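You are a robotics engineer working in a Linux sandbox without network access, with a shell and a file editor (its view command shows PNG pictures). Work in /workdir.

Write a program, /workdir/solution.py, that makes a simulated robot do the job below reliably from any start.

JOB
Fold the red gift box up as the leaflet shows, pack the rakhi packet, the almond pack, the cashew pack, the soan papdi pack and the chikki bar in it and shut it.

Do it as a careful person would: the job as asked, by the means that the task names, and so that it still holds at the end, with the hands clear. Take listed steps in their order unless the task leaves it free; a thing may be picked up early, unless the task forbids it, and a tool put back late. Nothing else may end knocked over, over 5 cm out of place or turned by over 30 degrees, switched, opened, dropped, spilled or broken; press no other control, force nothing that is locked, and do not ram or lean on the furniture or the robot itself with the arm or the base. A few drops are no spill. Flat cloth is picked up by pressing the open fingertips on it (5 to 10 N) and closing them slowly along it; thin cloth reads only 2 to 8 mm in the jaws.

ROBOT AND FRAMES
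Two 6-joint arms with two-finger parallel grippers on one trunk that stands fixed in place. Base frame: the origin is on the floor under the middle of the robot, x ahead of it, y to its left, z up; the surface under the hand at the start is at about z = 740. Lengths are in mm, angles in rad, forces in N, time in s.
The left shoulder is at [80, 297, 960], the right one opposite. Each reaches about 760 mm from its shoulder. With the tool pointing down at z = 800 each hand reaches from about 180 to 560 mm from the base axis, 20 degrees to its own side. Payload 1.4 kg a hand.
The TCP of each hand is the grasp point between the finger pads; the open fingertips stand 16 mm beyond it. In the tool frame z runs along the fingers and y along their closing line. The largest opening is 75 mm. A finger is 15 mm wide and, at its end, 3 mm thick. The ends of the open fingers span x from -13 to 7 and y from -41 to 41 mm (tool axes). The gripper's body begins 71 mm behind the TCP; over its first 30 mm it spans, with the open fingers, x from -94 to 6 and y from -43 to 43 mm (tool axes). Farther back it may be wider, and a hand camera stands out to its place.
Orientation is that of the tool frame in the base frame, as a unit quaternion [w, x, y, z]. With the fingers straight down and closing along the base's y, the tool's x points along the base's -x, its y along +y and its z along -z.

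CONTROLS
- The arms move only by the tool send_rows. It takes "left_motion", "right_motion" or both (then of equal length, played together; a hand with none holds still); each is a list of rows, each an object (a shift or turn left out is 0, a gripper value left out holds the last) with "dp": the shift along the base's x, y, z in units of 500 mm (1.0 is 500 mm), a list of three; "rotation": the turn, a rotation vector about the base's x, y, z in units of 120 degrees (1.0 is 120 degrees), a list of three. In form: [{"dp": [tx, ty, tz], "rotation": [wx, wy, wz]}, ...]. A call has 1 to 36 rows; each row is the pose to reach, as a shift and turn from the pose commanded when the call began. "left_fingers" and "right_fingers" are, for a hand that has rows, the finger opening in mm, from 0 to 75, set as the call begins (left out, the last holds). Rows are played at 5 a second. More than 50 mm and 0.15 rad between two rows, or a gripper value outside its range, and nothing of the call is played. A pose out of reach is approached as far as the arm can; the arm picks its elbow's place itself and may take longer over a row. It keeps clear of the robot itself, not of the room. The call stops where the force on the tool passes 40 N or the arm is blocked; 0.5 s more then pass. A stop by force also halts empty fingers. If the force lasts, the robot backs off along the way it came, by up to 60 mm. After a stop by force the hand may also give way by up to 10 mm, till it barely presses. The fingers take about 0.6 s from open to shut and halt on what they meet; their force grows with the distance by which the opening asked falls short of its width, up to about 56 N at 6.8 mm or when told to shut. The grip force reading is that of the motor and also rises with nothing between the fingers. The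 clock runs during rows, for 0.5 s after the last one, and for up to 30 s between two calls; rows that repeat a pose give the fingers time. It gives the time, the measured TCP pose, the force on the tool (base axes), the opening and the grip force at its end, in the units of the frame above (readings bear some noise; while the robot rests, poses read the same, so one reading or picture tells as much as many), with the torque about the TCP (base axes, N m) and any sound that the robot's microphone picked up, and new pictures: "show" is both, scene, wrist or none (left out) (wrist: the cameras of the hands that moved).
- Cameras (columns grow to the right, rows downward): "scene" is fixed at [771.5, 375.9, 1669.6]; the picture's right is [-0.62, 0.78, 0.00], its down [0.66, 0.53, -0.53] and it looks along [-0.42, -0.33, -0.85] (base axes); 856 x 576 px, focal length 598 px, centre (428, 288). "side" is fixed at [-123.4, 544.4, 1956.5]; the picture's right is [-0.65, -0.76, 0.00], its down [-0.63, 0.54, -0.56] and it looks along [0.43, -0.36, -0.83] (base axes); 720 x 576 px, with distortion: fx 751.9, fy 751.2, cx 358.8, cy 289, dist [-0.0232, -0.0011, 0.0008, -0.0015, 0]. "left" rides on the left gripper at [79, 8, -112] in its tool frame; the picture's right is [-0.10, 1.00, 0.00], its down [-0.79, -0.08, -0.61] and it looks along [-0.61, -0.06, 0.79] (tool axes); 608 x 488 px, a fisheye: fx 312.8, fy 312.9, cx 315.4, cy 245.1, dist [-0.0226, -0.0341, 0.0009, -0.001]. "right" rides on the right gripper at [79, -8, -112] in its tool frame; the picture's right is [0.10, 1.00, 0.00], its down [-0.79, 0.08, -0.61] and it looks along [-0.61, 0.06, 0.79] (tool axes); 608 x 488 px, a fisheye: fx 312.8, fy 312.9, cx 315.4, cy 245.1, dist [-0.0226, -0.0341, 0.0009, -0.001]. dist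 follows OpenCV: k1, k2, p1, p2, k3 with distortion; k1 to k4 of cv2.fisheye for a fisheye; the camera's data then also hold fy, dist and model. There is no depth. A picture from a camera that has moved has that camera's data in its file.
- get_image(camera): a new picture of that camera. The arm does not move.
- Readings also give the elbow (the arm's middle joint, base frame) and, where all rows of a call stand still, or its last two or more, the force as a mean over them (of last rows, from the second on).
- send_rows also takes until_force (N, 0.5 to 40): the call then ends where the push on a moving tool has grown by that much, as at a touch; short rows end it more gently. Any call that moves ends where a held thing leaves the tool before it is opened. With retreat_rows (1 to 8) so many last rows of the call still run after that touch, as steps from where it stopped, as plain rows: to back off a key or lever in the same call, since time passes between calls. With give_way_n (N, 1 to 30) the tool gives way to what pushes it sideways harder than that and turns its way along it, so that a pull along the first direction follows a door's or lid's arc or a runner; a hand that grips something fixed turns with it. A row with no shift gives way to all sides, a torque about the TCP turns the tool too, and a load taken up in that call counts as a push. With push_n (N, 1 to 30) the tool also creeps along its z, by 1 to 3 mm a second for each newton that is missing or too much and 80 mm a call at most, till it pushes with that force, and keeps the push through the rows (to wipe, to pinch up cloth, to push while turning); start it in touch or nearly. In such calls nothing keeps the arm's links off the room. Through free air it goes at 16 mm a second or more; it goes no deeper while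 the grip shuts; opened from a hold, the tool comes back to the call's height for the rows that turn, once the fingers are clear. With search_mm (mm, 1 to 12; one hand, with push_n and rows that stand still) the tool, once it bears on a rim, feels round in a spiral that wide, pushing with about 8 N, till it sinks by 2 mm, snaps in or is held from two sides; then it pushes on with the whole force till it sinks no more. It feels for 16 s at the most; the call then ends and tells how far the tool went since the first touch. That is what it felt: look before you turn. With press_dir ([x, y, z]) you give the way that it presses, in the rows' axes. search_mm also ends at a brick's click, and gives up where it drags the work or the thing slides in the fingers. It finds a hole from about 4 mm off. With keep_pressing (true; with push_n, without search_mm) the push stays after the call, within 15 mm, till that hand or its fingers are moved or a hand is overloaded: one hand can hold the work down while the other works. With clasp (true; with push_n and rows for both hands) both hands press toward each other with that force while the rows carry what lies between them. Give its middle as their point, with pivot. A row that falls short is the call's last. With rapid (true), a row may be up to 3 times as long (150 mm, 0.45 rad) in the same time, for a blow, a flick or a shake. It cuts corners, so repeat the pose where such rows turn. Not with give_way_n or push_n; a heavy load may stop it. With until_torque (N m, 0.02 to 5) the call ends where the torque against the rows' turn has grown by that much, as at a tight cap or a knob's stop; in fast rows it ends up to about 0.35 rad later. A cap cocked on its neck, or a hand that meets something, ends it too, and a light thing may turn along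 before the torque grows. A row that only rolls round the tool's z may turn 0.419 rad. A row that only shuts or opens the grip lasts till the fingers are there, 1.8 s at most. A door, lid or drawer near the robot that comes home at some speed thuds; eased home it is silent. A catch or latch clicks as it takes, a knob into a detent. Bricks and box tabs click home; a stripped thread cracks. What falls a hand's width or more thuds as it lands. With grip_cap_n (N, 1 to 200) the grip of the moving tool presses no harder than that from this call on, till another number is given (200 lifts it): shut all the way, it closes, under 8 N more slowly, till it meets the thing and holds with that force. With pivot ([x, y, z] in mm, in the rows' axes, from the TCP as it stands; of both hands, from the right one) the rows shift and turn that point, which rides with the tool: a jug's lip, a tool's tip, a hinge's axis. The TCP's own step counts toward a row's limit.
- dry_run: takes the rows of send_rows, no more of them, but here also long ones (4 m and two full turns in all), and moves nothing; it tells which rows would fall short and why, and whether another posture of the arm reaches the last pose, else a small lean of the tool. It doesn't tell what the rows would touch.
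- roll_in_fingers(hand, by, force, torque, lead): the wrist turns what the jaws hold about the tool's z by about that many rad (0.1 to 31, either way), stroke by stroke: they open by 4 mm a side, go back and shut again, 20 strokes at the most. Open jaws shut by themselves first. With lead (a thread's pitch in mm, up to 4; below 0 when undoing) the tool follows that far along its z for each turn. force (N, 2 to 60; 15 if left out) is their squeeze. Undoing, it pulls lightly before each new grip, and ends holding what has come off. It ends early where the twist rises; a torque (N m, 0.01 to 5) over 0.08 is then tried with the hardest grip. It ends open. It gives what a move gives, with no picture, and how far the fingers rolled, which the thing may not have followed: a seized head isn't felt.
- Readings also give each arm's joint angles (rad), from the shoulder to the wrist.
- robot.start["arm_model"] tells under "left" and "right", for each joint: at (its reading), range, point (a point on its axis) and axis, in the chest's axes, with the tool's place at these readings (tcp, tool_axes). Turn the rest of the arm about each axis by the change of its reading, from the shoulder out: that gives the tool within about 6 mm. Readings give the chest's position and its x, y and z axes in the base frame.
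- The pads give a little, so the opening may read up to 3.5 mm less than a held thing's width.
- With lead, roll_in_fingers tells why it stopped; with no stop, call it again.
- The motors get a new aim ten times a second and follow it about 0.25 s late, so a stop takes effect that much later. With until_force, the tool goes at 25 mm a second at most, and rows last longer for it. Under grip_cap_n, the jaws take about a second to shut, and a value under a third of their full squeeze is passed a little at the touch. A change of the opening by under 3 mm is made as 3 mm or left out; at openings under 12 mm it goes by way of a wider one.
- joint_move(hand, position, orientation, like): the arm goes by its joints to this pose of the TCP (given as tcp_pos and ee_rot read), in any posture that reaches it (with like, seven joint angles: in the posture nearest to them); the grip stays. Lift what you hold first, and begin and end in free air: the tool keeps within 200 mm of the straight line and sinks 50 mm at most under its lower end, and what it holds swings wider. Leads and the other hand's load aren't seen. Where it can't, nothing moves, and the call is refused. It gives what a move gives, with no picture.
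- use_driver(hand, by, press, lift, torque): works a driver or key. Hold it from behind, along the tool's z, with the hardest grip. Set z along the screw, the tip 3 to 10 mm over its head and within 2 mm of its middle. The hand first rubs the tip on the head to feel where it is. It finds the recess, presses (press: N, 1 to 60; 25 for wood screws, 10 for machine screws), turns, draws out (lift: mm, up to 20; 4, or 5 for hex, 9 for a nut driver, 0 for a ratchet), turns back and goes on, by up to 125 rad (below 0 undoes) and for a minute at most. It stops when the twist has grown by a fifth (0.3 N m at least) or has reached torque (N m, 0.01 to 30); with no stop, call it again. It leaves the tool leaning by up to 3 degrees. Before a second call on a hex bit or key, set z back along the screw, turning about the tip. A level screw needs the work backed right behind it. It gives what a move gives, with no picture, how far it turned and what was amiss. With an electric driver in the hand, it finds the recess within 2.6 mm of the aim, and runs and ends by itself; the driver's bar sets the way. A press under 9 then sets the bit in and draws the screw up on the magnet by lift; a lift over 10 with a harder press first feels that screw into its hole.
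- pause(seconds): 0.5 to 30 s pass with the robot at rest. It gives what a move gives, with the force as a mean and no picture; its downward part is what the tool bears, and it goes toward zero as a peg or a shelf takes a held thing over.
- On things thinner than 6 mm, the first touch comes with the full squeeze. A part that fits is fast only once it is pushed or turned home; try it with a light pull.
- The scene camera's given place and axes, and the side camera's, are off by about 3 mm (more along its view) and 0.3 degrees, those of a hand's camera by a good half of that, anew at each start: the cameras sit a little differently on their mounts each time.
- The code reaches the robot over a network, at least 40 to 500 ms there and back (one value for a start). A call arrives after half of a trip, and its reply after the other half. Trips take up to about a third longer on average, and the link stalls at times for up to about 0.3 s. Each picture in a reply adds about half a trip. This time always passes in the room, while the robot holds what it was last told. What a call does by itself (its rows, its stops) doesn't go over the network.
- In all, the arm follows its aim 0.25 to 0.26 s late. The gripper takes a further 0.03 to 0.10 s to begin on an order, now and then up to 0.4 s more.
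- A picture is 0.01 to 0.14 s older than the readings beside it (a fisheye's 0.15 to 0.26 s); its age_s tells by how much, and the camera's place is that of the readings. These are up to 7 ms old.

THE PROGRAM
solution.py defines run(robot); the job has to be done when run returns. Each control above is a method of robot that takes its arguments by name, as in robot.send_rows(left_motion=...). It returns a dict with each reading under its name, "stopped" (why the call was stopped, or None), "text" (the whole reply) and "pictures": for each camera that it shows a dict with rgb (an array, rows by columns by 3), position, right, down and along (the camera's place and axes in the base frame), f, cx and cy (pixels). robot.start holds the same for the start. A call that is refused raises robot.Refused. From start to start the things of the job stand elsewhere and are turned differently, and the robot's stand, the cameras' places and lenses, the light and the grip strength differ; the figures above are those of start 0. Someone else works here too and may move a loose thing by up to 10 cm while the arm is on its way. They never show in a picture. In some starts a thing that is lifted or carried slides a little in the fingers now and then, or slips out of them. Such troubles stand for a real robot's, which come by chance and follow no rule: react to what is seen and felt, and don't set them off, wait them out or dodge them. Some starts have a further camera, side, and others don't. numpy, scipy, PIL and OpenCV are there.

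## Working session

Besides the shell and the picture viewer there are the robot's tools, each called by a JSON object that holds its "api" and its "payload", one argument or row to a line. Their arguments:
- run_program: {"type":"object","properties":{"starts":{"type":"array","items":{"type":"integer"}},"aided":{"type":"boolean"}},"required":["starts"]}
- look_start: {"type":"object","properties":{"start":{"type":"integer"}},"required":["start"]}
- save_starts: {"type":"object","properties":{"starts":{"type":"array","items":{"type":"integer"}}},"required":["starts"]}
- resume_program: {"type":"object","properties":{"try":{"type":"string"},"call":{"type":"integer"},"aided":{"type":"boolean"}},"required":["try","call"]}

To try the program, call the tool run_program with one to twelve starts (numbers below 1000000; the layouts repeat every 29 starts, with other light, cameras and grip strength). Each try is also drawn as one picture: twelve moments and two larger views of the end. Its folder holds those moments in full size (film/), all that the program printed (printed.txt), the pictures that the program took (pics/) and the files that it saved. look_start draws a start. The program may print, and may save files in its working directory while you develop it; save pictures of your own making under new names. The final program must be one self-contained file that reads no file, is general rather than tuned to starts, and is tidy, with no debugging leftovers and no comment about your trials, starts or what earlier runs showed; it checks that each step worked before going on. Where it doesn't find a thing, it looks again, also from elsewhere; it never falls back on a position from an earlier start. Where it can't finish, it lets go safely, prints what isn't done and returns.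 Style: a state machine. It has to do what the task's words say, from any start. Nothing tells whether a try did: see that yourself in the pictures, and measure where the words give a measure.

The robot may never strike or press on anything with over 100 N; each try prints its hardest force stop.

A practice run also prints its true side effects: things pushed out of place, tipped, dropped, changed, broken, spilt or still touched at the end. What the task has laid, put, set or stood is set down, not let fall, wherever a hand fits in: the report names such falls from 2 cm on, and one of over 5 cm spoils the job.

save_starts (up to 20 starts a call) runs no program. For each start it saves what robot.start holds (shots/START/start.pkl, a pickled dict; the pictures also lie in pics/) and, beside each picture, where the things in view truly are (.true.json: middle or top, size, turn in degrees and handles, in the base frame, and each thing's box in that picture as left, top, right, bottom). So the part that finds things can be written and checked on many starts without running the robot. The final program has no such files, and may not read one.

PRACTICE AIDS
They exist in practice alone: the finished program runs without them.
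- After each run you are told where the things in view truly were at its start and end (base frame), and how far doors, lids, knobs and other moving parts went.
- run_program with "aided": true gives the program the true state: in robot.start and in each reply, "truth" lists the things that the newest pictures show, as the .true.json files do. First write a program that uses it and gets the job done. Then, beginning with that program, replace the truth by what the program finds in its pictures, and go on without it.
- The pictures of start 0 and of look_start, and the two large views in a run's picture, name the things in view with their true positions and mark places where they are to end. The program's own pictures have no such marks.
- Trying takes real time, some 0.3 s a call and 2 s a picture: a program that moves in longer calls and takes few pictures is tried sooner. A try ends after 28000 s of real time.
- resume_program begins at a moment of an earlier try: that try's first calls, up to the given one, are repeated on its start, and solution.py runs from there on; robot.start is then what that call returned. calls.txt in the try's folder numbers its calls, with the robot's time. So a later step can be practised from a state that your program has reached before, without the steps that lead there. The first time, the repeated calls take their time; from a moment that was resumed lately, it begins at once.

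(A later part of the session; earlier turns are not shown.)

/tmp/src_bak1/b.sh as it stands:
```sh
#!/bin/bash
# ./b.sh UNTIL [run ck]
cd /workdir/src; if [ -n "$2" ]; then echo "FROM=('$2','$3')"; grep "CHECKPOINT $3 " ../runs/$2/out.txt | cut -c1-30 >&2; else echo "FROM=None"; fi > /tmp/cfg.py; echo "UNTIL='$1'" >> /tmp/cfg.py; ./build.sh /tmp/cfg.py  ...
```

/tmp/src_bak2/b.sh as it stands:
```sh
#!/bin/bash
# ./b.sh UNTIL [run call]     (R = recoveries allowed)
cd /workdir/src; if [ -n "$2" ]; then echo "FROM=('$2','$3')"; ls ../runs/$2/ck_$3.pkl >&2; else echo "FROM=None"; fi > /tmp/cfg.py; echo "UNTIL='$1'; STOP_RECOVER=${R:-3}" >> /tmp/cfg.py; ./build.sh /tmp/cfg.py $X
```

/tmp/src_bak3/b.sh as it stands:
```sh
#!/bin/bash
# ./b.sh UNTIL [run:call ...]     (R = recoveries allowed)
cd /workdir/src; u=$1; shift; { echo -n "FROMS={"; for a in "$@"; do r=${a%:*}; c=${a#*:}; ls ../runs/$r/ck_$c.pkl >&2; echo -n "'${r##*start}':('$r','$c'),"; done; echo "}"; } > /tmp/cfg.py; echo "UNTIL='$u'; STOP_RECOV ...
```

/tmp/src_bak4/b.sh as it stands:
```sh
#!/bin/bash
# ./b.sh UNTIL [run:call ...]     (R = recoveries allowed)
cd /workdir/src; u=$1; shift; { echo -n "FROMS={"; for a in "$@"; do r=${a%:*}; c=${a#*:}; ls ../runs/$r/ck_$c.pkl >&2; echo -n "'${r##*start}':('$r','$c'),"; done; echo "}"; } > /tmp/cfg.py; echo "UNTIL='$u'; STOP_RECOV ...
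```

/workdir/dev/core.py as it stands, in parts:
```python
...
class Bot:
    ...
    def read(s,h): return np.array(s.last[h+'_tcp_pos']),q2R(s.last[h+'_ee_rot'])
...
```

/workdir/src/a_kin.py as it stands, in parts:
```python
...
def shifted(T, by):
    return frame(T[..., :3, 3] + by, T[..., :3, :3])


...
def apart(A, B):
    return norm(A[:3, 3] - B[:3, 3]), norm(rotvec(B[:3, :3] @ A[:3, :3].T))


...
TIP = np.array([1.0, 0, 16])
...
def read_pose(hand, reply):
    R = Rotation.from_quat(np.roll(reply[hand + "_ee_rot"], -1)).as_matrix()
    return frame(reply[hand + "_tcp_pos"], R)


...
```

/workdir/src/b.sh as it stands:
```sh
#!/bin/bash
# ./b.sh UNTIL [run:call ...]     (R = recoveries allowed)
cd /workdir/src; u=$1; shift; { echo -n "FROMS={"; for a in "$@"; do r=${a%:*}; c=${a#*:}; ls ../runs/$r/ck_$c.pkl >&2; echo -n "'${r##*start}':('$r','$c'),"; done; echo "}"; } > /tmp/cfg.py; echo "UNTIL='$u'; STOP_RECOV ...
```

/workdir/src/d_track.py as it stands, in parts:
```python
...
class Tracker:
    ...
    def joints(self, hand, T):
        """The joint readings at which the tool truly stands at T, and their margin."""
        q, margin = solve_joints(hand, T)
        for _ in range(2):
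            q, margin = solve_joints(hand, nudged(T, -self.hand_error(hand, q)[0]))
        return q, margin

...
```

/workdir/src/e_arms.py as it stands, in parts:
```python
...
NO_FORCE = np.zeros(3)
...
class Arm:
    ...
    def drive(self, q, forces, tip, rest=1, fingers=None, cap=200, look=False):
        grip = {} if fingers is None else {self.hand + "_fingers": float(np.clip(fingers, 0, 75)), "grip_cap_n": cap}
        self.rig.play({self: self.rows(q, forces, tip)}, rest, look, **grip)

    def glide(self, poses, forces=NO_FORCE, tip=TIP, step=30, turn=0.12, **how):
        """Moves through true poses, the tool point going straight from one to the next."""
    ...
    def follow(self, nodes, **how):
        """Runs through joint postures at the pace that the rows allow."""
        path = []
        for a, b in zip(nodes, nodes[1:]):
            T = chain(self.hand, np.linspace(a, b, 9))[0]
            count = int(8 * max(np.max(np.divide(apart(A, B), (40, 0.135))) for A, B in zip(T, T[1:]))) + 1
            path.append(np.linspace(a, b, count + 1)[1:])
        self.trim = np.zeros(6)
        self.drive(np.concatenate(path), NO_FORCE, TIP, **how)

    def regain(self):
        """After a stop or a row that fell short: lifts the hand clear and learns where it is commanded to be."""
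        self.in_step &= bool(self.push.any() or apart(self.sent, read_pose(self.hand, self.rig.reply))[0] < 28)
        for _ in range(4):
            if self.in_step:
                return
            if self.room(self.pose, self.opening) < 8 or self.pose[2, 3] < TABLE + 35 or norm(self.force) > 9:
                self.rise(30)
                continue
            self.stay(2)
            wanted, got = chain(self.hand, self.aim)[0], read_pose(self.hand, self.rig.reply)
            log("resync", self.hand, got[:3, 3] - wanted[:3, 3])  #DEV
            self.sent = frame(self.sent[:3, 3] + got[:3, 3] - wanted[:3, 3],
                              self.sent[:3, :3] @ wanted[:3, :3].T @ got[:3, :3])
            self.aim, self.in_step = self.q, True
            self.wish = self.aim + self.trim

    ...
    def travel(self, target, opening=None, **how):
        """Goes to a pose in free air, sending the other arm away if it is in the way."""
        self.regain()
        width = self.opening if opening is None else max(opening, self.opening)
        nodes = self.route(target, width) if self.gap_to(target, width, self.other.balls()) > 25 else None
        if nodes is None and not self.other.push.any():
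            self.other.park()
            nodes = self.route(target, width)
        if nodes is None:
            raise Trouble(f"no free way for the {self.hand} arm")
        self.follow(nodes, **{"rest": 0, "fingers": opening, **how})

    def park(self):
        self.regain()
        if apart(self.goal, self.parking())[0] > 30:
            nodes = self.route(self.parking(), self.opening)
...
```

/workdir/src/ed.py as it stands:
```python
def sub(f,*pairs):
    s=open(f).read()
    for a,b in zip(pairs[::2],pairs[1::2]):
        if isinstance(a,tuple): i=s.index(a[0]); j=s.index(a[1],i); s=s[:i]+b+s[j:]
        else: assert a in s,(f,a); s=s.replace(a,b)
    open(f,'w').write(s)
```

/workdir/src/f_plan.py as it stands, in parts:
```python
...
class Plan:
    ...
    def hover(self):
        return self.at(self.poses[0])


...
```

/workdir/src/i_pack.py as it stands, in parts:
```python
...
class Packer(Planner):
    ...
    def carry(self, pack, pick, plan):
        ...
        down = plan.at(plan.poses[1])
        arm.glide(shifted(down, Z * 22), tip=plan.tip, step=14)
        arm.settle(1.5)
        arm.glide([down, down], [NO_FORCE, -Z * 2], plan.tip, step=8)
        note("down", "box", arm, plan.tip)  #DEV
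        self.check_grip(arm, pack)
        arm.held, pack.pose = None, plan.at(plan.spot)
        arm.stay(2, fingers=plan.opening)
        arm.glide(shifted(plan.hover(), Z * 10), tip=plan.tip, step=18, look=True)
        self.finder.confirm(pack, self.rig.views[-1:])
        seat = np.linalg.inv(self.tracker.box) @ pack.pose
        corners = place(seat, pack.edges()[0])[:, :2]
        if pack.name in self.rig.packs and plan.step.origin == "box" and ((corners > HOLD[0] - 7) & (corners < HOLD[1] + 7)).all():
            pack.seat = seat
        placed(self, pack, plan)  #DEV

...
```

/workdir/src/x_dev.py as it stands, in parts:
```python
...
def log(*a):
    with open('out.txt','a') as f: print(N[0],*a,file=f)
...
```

View /tmp/a.png

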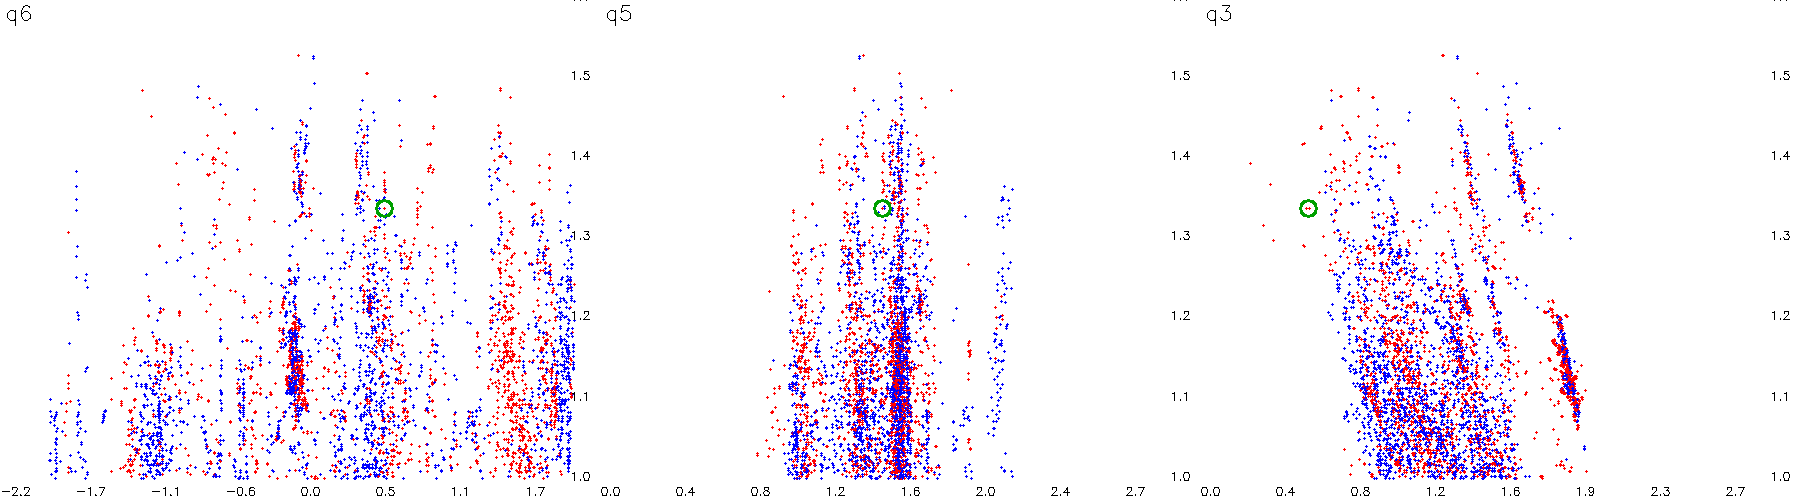

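```bash
cd /workdir/src; cp -r /workdir/src /tmp/src_bak5; cat > /tmp/e.py <<'E'
from ed import sub
sub('e_arms.py',
'''        self.in_step &= bool(self.push.any() or apart(self.sent, read_pose(self.hand, self.rig.reply))[0] < 28)
''','',
'''        self.drive(np.concatenate(path), NO_FORCE, TIP, **how)
''','''        self.drive(np.concatenate(path), NO_FORCE, TIP, **how)
        if apart(self.sent, read_pose(self.hand, self.rig.reply))[0] > 9: log("TRAIL", self.hand, read_pose(self.hand, self.rig.reply)[:3, 3] - self.sent[:3, 3], self.tracker.joints(self.hand, self.goal)[1])  #DEV
        self.in_step &= apart(self.sent, read_pose(self.hand, self.rig.reply))[0] < 17
''',
'''        self.follow(nodes, **{"rest": 0, "fingers": opening, **how})
''','''        self.follow(nodes, **{"rest": 0, "fingers": opening, **how})
        if not self.in_step:
            self.regain()
            self.glide(target, **how)
''')
sub('i_pack.py','arm.glide(shifted(plan.hover(), Z * 10), tip=plan.tip, step=18, look=True)','arm.glide(plan.hover(), tip=plan.tip, step=18, look=True)')
E
./pp /tmp/e.py; cat h_fold.py
```

```text
from g_steps import *  #DEV
# ---------------------------------------------------------------- working the card

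SLIDE_SHARE = 0.68  # of the way that the fingertips go, the blank under them follows about this much

class Folder(Planner):
    """The steps that move and bend the carton."""

    def edge(self, name, hinge):
        """The lower corner of a panel's free edge, in the frame of the crease that is to bend."""
        panel = PANELS[name]
        point = place(self.tracker.frames()[name] @ panel.crease, (panel.length, 0, -CARD / 2))
        return local(self.rig.origin(hinge), point) * (1, 0, 1)

    def slide(self, target):
        """Presses both hands on the blank and slides it to a pose."""
        move = blend(np.eye(4), np.linalg.inv(self.tracker.box) @ target, np.array([0.9 / SLIDE_SHARE]), np.zeros(3))[0]
        plans = self.take_up(slide_step(move))
        self.press(plans[0])
        count = int(norm(move[:3, 3]) / 12 + abs(heading_of(move)) / 0.06) + 3
        path, paths = self.tracker.box @ blend(np.eye(4), move, np.linspace(0, 1, count), np.zeros(3)), {}
        for plan in plans:
            poses = path @ plan.poses[1]
            pushes = (0.45 * unit(np.gradient(place(poses, plan.tip), axis=0)) - Z) * plan.step.force
            paths[plan.arm] = plan.arm.rows(self.tracker.joints(plan.arm.hand, poses)[0], pushes, plan.tip)
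        grips = [local(self.tracker.box, place(plan.arm.pose, plan.tip)) for plan in plans]
        self.rig.play(paths)
        for plan in plans: note("slid", "floor", plan.arm)  #DEV
        ends = [place(plan.arm.pose, plan.tip) for plan in plans]
        heading = np.arctan2(*(ends[1] - ends[0])[1::-1]) - np.arctan2(*(grips[1] - grips[0])[1::-1])
        moved = frame(np.mean(ends, 0), about(Z, heading), np.mean(grips, 0))
        moved = blend(self.tracker.box, moved, np.array([SLIDE_SHARE]), np.zeros(3))[0]
        self.tracker.assume([0, 1, 2], [*moved[:2, 3], heading_of(moved)], [4 + norm(move[:3, 3]) / 8] * 2 + [0.06])
        log("predicted", self.tracker.x[:2], deg(self.tracker.x[2]))  #DEV
        self.let_go(plans[0])
        self.let_go(plans[1], rest=1, look=True)

    def drag(self, target):
        """Pinches a standing side and slides the carton to a pose."""
        start = self.tracker.box
        plan = self.take_up(drag_step(self.tracker.angles, np.linalg.inv(start) @ target))[0]
        arm, poses = plan.arm, plan.at(plan.poses)
        arm.approach(poses[0], plan.tip)
        arm.glide(plan.at(plan.poses[1]), tip=plan.tip, step=15, rest=0)
        arm.stay(4, fingers=0, cap=20)
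        note("pinch", plan.name, arm, plan.tip)  #DEV
        grasp = np.linalg.inv(self.tracker.box) @ arm.pose
        arm.glide(poses[2:-1], tip=plan.tip, step=16, turn=0.07)
        arm.settle()
        note("dragged", "floor", arm)  #DEV
        arm.stay(2, fingers=30)
        moved = arm.pose @ np.linalg.inv(grasp)
        self.tracker.assume([0, 1, 2], [*moved[:2, 3], heading_of(moved)], [6, 6, 0.07])
        self.tracker.assume_fold(plan.name, self.tracker.angles[plan.name], rad(6))
        log("predicted", self.tracker.x[:2], deg(self.tracker.x[2]))  #DEV
        arm.rise(75, look=True)

    def pry(self, name):
        """Lifts the edge of a flat panel: one finger holds its parent down, the other nips the edge; the hand leans in."""
        plan = self.take_up(pry_step(name))[0]
        arm, outer, length = plan.arm, plan.tip, PANELS[name].length
        middle, inner = outer * (1, 0, 1), outer * (1, -(length + 5) / plan.opening, 1)
        arm.approach(plan.at(shifted(plan.poses[1], Z * 12)), middle)
        reached = 0.0
        with suppress(Stopped):
            arm.glide(plan.at([plan.poses[1]] * 2), [NO_FORCE, -Z * 9], middle, step=6, rest=0)
            note("land", name, arm, outer)  #DEV
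            arm.stay(2, fingers=length + 7)
            arm.glide(arm.pose, -Z * 22, middle, rest=0)
            note("seat", name, arm, outer * (1, arm.opening / plan.opening, 1))  #DEV
            pivot, seated, axis = place(arm.pose, inner), arm.pose[:3, :3], self.rig.origin(name)[:3, 1]
            arm.glide(arm.pose, -Z * 24, inner * (1, 0.7, 1), rest=0)
            arm.stay(2, fingers=length - 4, cap=13)
            note("nip", name, arm, outer * (1, arm.opening / plan.opening, 1))  #DEV
            for leans in rad(np.linspace(2, 38 if name == "inner" else 31, 18)).reshape(3, -1):
                if arm.squeeze < 2.5 or arm.opening < length - 3:
                    break
                arm.glide(frame(np.tile(pivot, (6, 1)), about(axis, -leans) @ seated, inner), -Z * 24, inner, rest=0)
                reached = leans[-1] * (1.15 if arm.squeeze > 2.5 else 0.85)
                note(f"lean {deg(reached):.0f}", name, arm, inner)  #DEV
        arm.glide(arm.goal, tip=inner, rest=0, fingers=arm.opening + 6)
        self.tracker.loosen(4)
        for panel, share in (("top", 0.45), ("inner", 0.55)) if name == "inner" else ((name, 1),):
            self.tracker.assume_fold(panel, max(self.tracker.angles[panel], rest_angle(reached * share)), rad(4))
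        arm.glide([shifted(arm.goal, Z * 25), plan.at(shifted(plan.poses[0], -X * 15))], look=True)

    def fold(self, name, hinge, last):
        """Hooks a fingerpad under a lifted edge and carries it round, while the other hand holds the carton."""
        plan, holder = self.take_up(fold_step(name, hinge, self.edge(name, hinge), self.tracker.angles, last))
        arm = plan.arm

        def poses(points):
            return plan.at(frame(points + Y * plan.along, plan.R, plan.tip))

        arm.approach(plan.at(shifted(plan.poses[1], Z * 14)), plan.tip)
        points, forces = sweep(self.edge(name, hinge), hinge, self.tracker.angles[hinge], last, plan.lean)
        forces = forces @ self.rig.origin(hinge)[:3, :3].T
        landing = -Z * 2.5 * (points[0, 2] < 2)
        arm.glide(poses(points[0] + [(9, 0, 4), (5, 0, 0), (0, 0, 0)]), [NO_FORCE, landing, forces[0] + landing], plan.tip,
                  step=6, rest=0)
        note("hook", hinge, arm, plan.tip)  #DEV
        for part in np.array_split(np.arange(len(points)), 2):  #DEV
            arm.glide(poses(points[part]), forces[part], plan.tip, rest=0); note("sweep", hinge, arm, plan.tip)  #DEV
        #FIN arm.glide(poses(points), forces, plan.tip, rest=0)
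        if last > rad(150):
            arm.glide(poses(points[-1] - Z * 3), forces[-1] - Z * (0 if "side" in name else 5), plan.tip, rest=0)
            note("more", hinge, arm, plan.tip)  #DEV
        rest = max(rest_angle(last) + rad(5), self.tracker.angles[hinge])
        turned = np.unwrap(np.arctan2(points[:, 2], points[:, 0]))
        back = np.flatnonzero(turned > turned[-1] - (last - rest) - rad(14))[::-2]
        away = points[back[-1]] * 1.1 + X * 5
        easing = np.minimum(np.linspace(0.8, 0, len(back)), 4 / norm(forces[back]))[:, None] * forces[back]
        arm.glide(poses(np.vstack([points[back], away, away + Z * 35])), [*easing, NO_FORCE, NO_FORCE], plan.tip, rest=0)
        self.tracker.loosen(1)
        self.tracker.assume_fold(hinge, rest, rad(6))
        if "side" in name:
            for ear in family(name)[1:]:
                self.tracker.assume_fold(ear, -rad(33), rad(10))
        self.let_go(holder)
        arm.rise(20, look=True)

    def fold_ear(self, name):
        """Sweeps a finger round an ear's crease, low down so that the side keeps its angle, till the ear stays in."""
        plan, holder = self.take_up(ear_step(name, self.tracker.angles[name]))
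        arm = plan.arm
        arm.approach(plan.hover(), plan.tip)
        poses, tip, forces = ear_sweep(name, self.tracker.angles[name], *plan.style)
        poses, forces = plan.at(poses), forces @ self.tracker.box[:3, :3].T
        arm.glide(poses[0], tip=tip, step=15, rest=0)
        note("down", name, arm, None)  #DEV
        for part in np.array_split(np.arange(len(poses)), 2):  #DEV
            arm.glide(poses[part], forces[part], tip, step=14, turn=0.14, rest=0); note("sweep", name, arm, None)  #DEV
        #FIN arm.glide(poses, forces, tip, step=14, turn=0.14, rest=0)
        back = poses[:-12:-2]
        arm.glide([*back, shifted(back[-1], Z * 65)], tip=tip, rest=0)
        side = PANELS[name].parent
        self.tracker.loosen(1)
        self.tracker.assume_fold(name, rad(87), rad(6))
        self.tracker.assume_fold(side, self.tracker.angles[side] - rad(4), rad(5))
        self.let_go(holder)
        arm.stay(look=True)

    def straighten(self, name, angle, push=0):
        """Pinches a standing panel, which leaves it parallel to the fingers; with a push, they slide down it."""
        plan = self.take_up(pinch_step(name, angle, (-22, 0, 22), 12))[0]
        arm = plan.arm
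        arm.glide(plan.at(plan.poses[1]), tip=plan.tip, step=15, rest=0)
        arm.stay(6 if push else 4, fingers=0, cap=8 if push else 12)
        note("pinch", name, arm, plan.tip)  #DEV
        if push:
            arm.glide([shifted(arm.goal, -Z * 6)] * 2, [-Z * push, NO_FORCE], plan.tip, step=3, rest=0)
            note("pushed", name, arm, plan.tip)  #DEV
        arm.stay(1, fingers=30)
        self.tracker.loosen(3)
        self.tracker.assume_fold(name, angle - rad(2), rad(4))
        arm.rise(75, look=True)

    def tuck(self):
        """Pushes the raised front strip up, over and down, and closes the fingers on the double wall."""
        plan, holder = self.take_up(tuck_step(self.tracker.angles))
        arm, turn = plan.arm, self.rig.origin("front")[:3, :3].T
        arm.approach(plan.at(plan.poses[1]), plan.tip)
        points, forces = tuck_sweep(self.tracker.angles)
        for part in np.array_split(np.arange(len(points)), 3):  #DEV
            arm.glide(plan.at(frame(points[part], plan.R, plan.tip)), forces[part] @ turn, plan.tip, step=10, rest=0); note("sweep", "front", arm, plan.tip)  #DEV
        #FIN arm.glide(plan.at(frame(points, plan.R, plan.tip)), forces @ turn, plan.tip, step=10, rest=0)

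        def move(opening, outer, height, lean, push, **how):
            """Takes the outer fingertip that far from the front wall, and the inner one to that height."""
            R = stance(rad(lean), plan.side, plan.tilt)
            tip = lowest_corner(R, plan.side * opening / 2)
            pose = plan.at(frame((outer - opening, 0, height), R, tip))
            for _ in range(2):  # card that slips off a finger ends the call
                with suppress(Stopped):
                    arm.glide(pose, -push * Z, tip, step=5, turn=0.06, **{"rest": 0, **how})
                    break
                if norm(arm.force) > 25:
                    break
            note("down", "front", arm, tip)  #DEV

        for opening, height, lean in ((45, 36, 8), (35, 28, 2), (35, 16, 0), (35, 5, 0)):
            move(opening, 1, height, lean, 4, fingers=opening, cap=25)
        move(9, 1, 6, -2, 2, fingers=0, cap=30, rest=3)
        for lean in (-7, -14):
            if arm.opening > 10.8:
                move(arm.opening, 1, 8, lean, 6, fingers=0, cap=35, rest=2)
        move(9, 1, 8, -2, 8, fingers=0, cap=8, rest=3)
        if arm.squeeze > 16:  # only in a light grip can the inner wall slide down
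            move(9, 1, 8, -2, 2, fingers=13, rest=1)
            move(9, 1, 8, -2, 6, fingers=0, cap=8, rest=5)
        move(9, 1, 6, -2, 14, rest=2)
        move(9, 1, 8, -2, 2)
        move(60, 26, 14, 0, 0, fingers=66, rest=2)
        arm.rise(70)
        self.let_go(holder)
        self.tracker.loosen(4, rad(3))
        for name in ("front", "top", "inner", "fore+", "fore-", "side+", "side-"):
            self.tracker.assume_fold(name, np.pi / 2, rad(4))
        arm.rise(35, look=True)

    def click(self):
        """Presses on the front wall, so that its tabs click into the floor."""
        plan = self.take_up(click_step())[0]
        plan.arm.approach(plan.hover(), plan.tip)
        self.press(plan)
        note("click", "front", plan.arm, plan.tip)  #DEV
        self.let_go(plan, rest=1, look=True)

    def lift_lid(self):
        """Takes the lid by a standing wing and raises it, which bends the back wall up."""
        plan, holder = self.take_up(lift_step(self.tracker.angles))
        arm = plan.arm
        arm.approach(plan.hover(), plan.tip)
        arm.glide(plan.at(plan.poses[1]), tip=plan.tip, step=15, rest=0)
        arm.stay(4, fingers=0, cap=10)
        note("pinch", "back", arm, plan.tip)  #DEV
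        arm.glide(plan.at(plan.poses[2:]), Z * 0.8, plan.tip, step=15, turn=0.08, rest=0)
        note("lifted", "back", arm, plan.tip)  #DEV
        arm.glide(plan.at(plan.poses[:4:-1]), tip=plan.tip, step=20, rest=0)
        arm.stay(2, fingers=40)
        self.tracker.loosen(1.5, rad(2))
        self.tracker.assume_fold("back", rad(15), rad(4))
        arm.glide(arm.goal @ frame(-Z * 60), look=True)
        self.let_go(holder)

    def shut(self):
        """Swings the lid down till it is ajar, lets the other hand push its flap in, and presses it home."""
        plan, guide = self.take_up(shut_step(self.tracker.angles))
        arm, pushes = plan.arm, plan.pushes @ self.tracker.box[:3, :3].T
        guide.arm.approach(guide.hover(), guide.tip)
        guide.arm.glide(guide.at(guide.poses[1]), tip=guide.tip, step=10, rest=0)
        note("stop", "front", guide.arm, guide.tip)  #DEV
        arm.glide(plan.at(plan.poses[1]), tip=plan.tip, rest=0)
        arm.glide(plan.at(plan.poses[2:-5]), pushes[:-5], plan.tip, step=12, rest=0)
        note("ajar", "back", arm, plan.tip)  #DEV
        self.tracker.loosen(2)
        self.tracker.assume_fold("back", rad(89), rad(2))
        self.tracker.assume_fold("lid", LID_AJAR - rad(92), rad(3))
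        expected, ajar = self.rig.origin("flap")[2, 3], place(arm.pose, plan.tip)[2]
        guide.arm.glide(guide.at(guide.poses[2:4]), tip=guide.tip, step=12, look=True)
        guide.arm.settle()
        first = shifted(guide.at(guide.poses[4]), Z * np.clip(self.rig.origin("flap")[2, 3] - expected, -8, 0))
        inward = -2 * self.rig.origin("front")[:3, 0]
        guide.arm.glide(first, inward, guide.tip, step=6, rest=0)
        note("push", "front", guide.arm, guide.tip); note("push", "back", arm, plan.tip)  #DEV
        t = np.linspace(0, 1, 9)[1:]
        self.rig.play({hand: hand.rows(self.tracker.joints(hand.hand, blend(hand.goal, last, t, tip))[0], push, tip)
                       for hand, last, push, tip in ((arm, plan.at(plan.poses[-3]), pushes[-3], plan.tip),
                                                     (guide.arm, guide.at(guide.poses[5]), inward, guide.tip))})
        note("in", "front", guide.arm, guide.tip); note("in", "back", arm, plan.tip)  #DEV
        guided = place(guide.arm.pose, guide.tip)[2] < TABLE + 81  # else the finger rides on the lid
        guide.arm.glide(guide.at(guide.poses[6]), tip=guide.tip, step=12, rest=0)
        note("out", "back", arm, plan.tip)  #DEV
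        if guided:
            arm.glide(plan.at(plan.poses[-2:]), -Z * 3.5, plan.tip, step=6)
        note(f"light {ajar - place(arm.pose, plan.tip)[2]:.0f}", "back", arm, plan.tip)  #DEV
        if ajar - place(arm.pose, plan.tip)[2] > 43:  # else the flap stands on the wall, and a press would bend it
            arm.glide(arm.goal, -Z * 12, plan.tip, rest=2)
            note("home", "back", arm, plan.tip)  #DEV
            angles = dict.fromkeys(LID, np.pi / 2)
        else:
            arm.glide(plan.at(plan.poses[-5:1:-1]), tip=plan.tip, step=15, rest=0)
            angles = {"back": rad(50), "lid": rad(48)}
        for name, angle in angles.items():
            self.tracker.assume_fold(name, angle, rad(4))
        self.tracker.loosen(4)
        self.let_go(plan, rest=1, look=True)
        note("free", "back", arm, plan.tip)  #DEV
```

```bash
cd /workdir/src; R=5 ./b.sh END; tail -3 ../solution.py; python3 -c "import ast;ast.parse(open('/workdir/solution.py').read())"
```

```text
    log('END',job.stage.name,'t',RIG.reply['time_s'],dict(job.tries))
FROMS={}
UNTIL='END'; STOP_RECOVER=5
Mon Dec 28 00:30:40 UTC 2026
```

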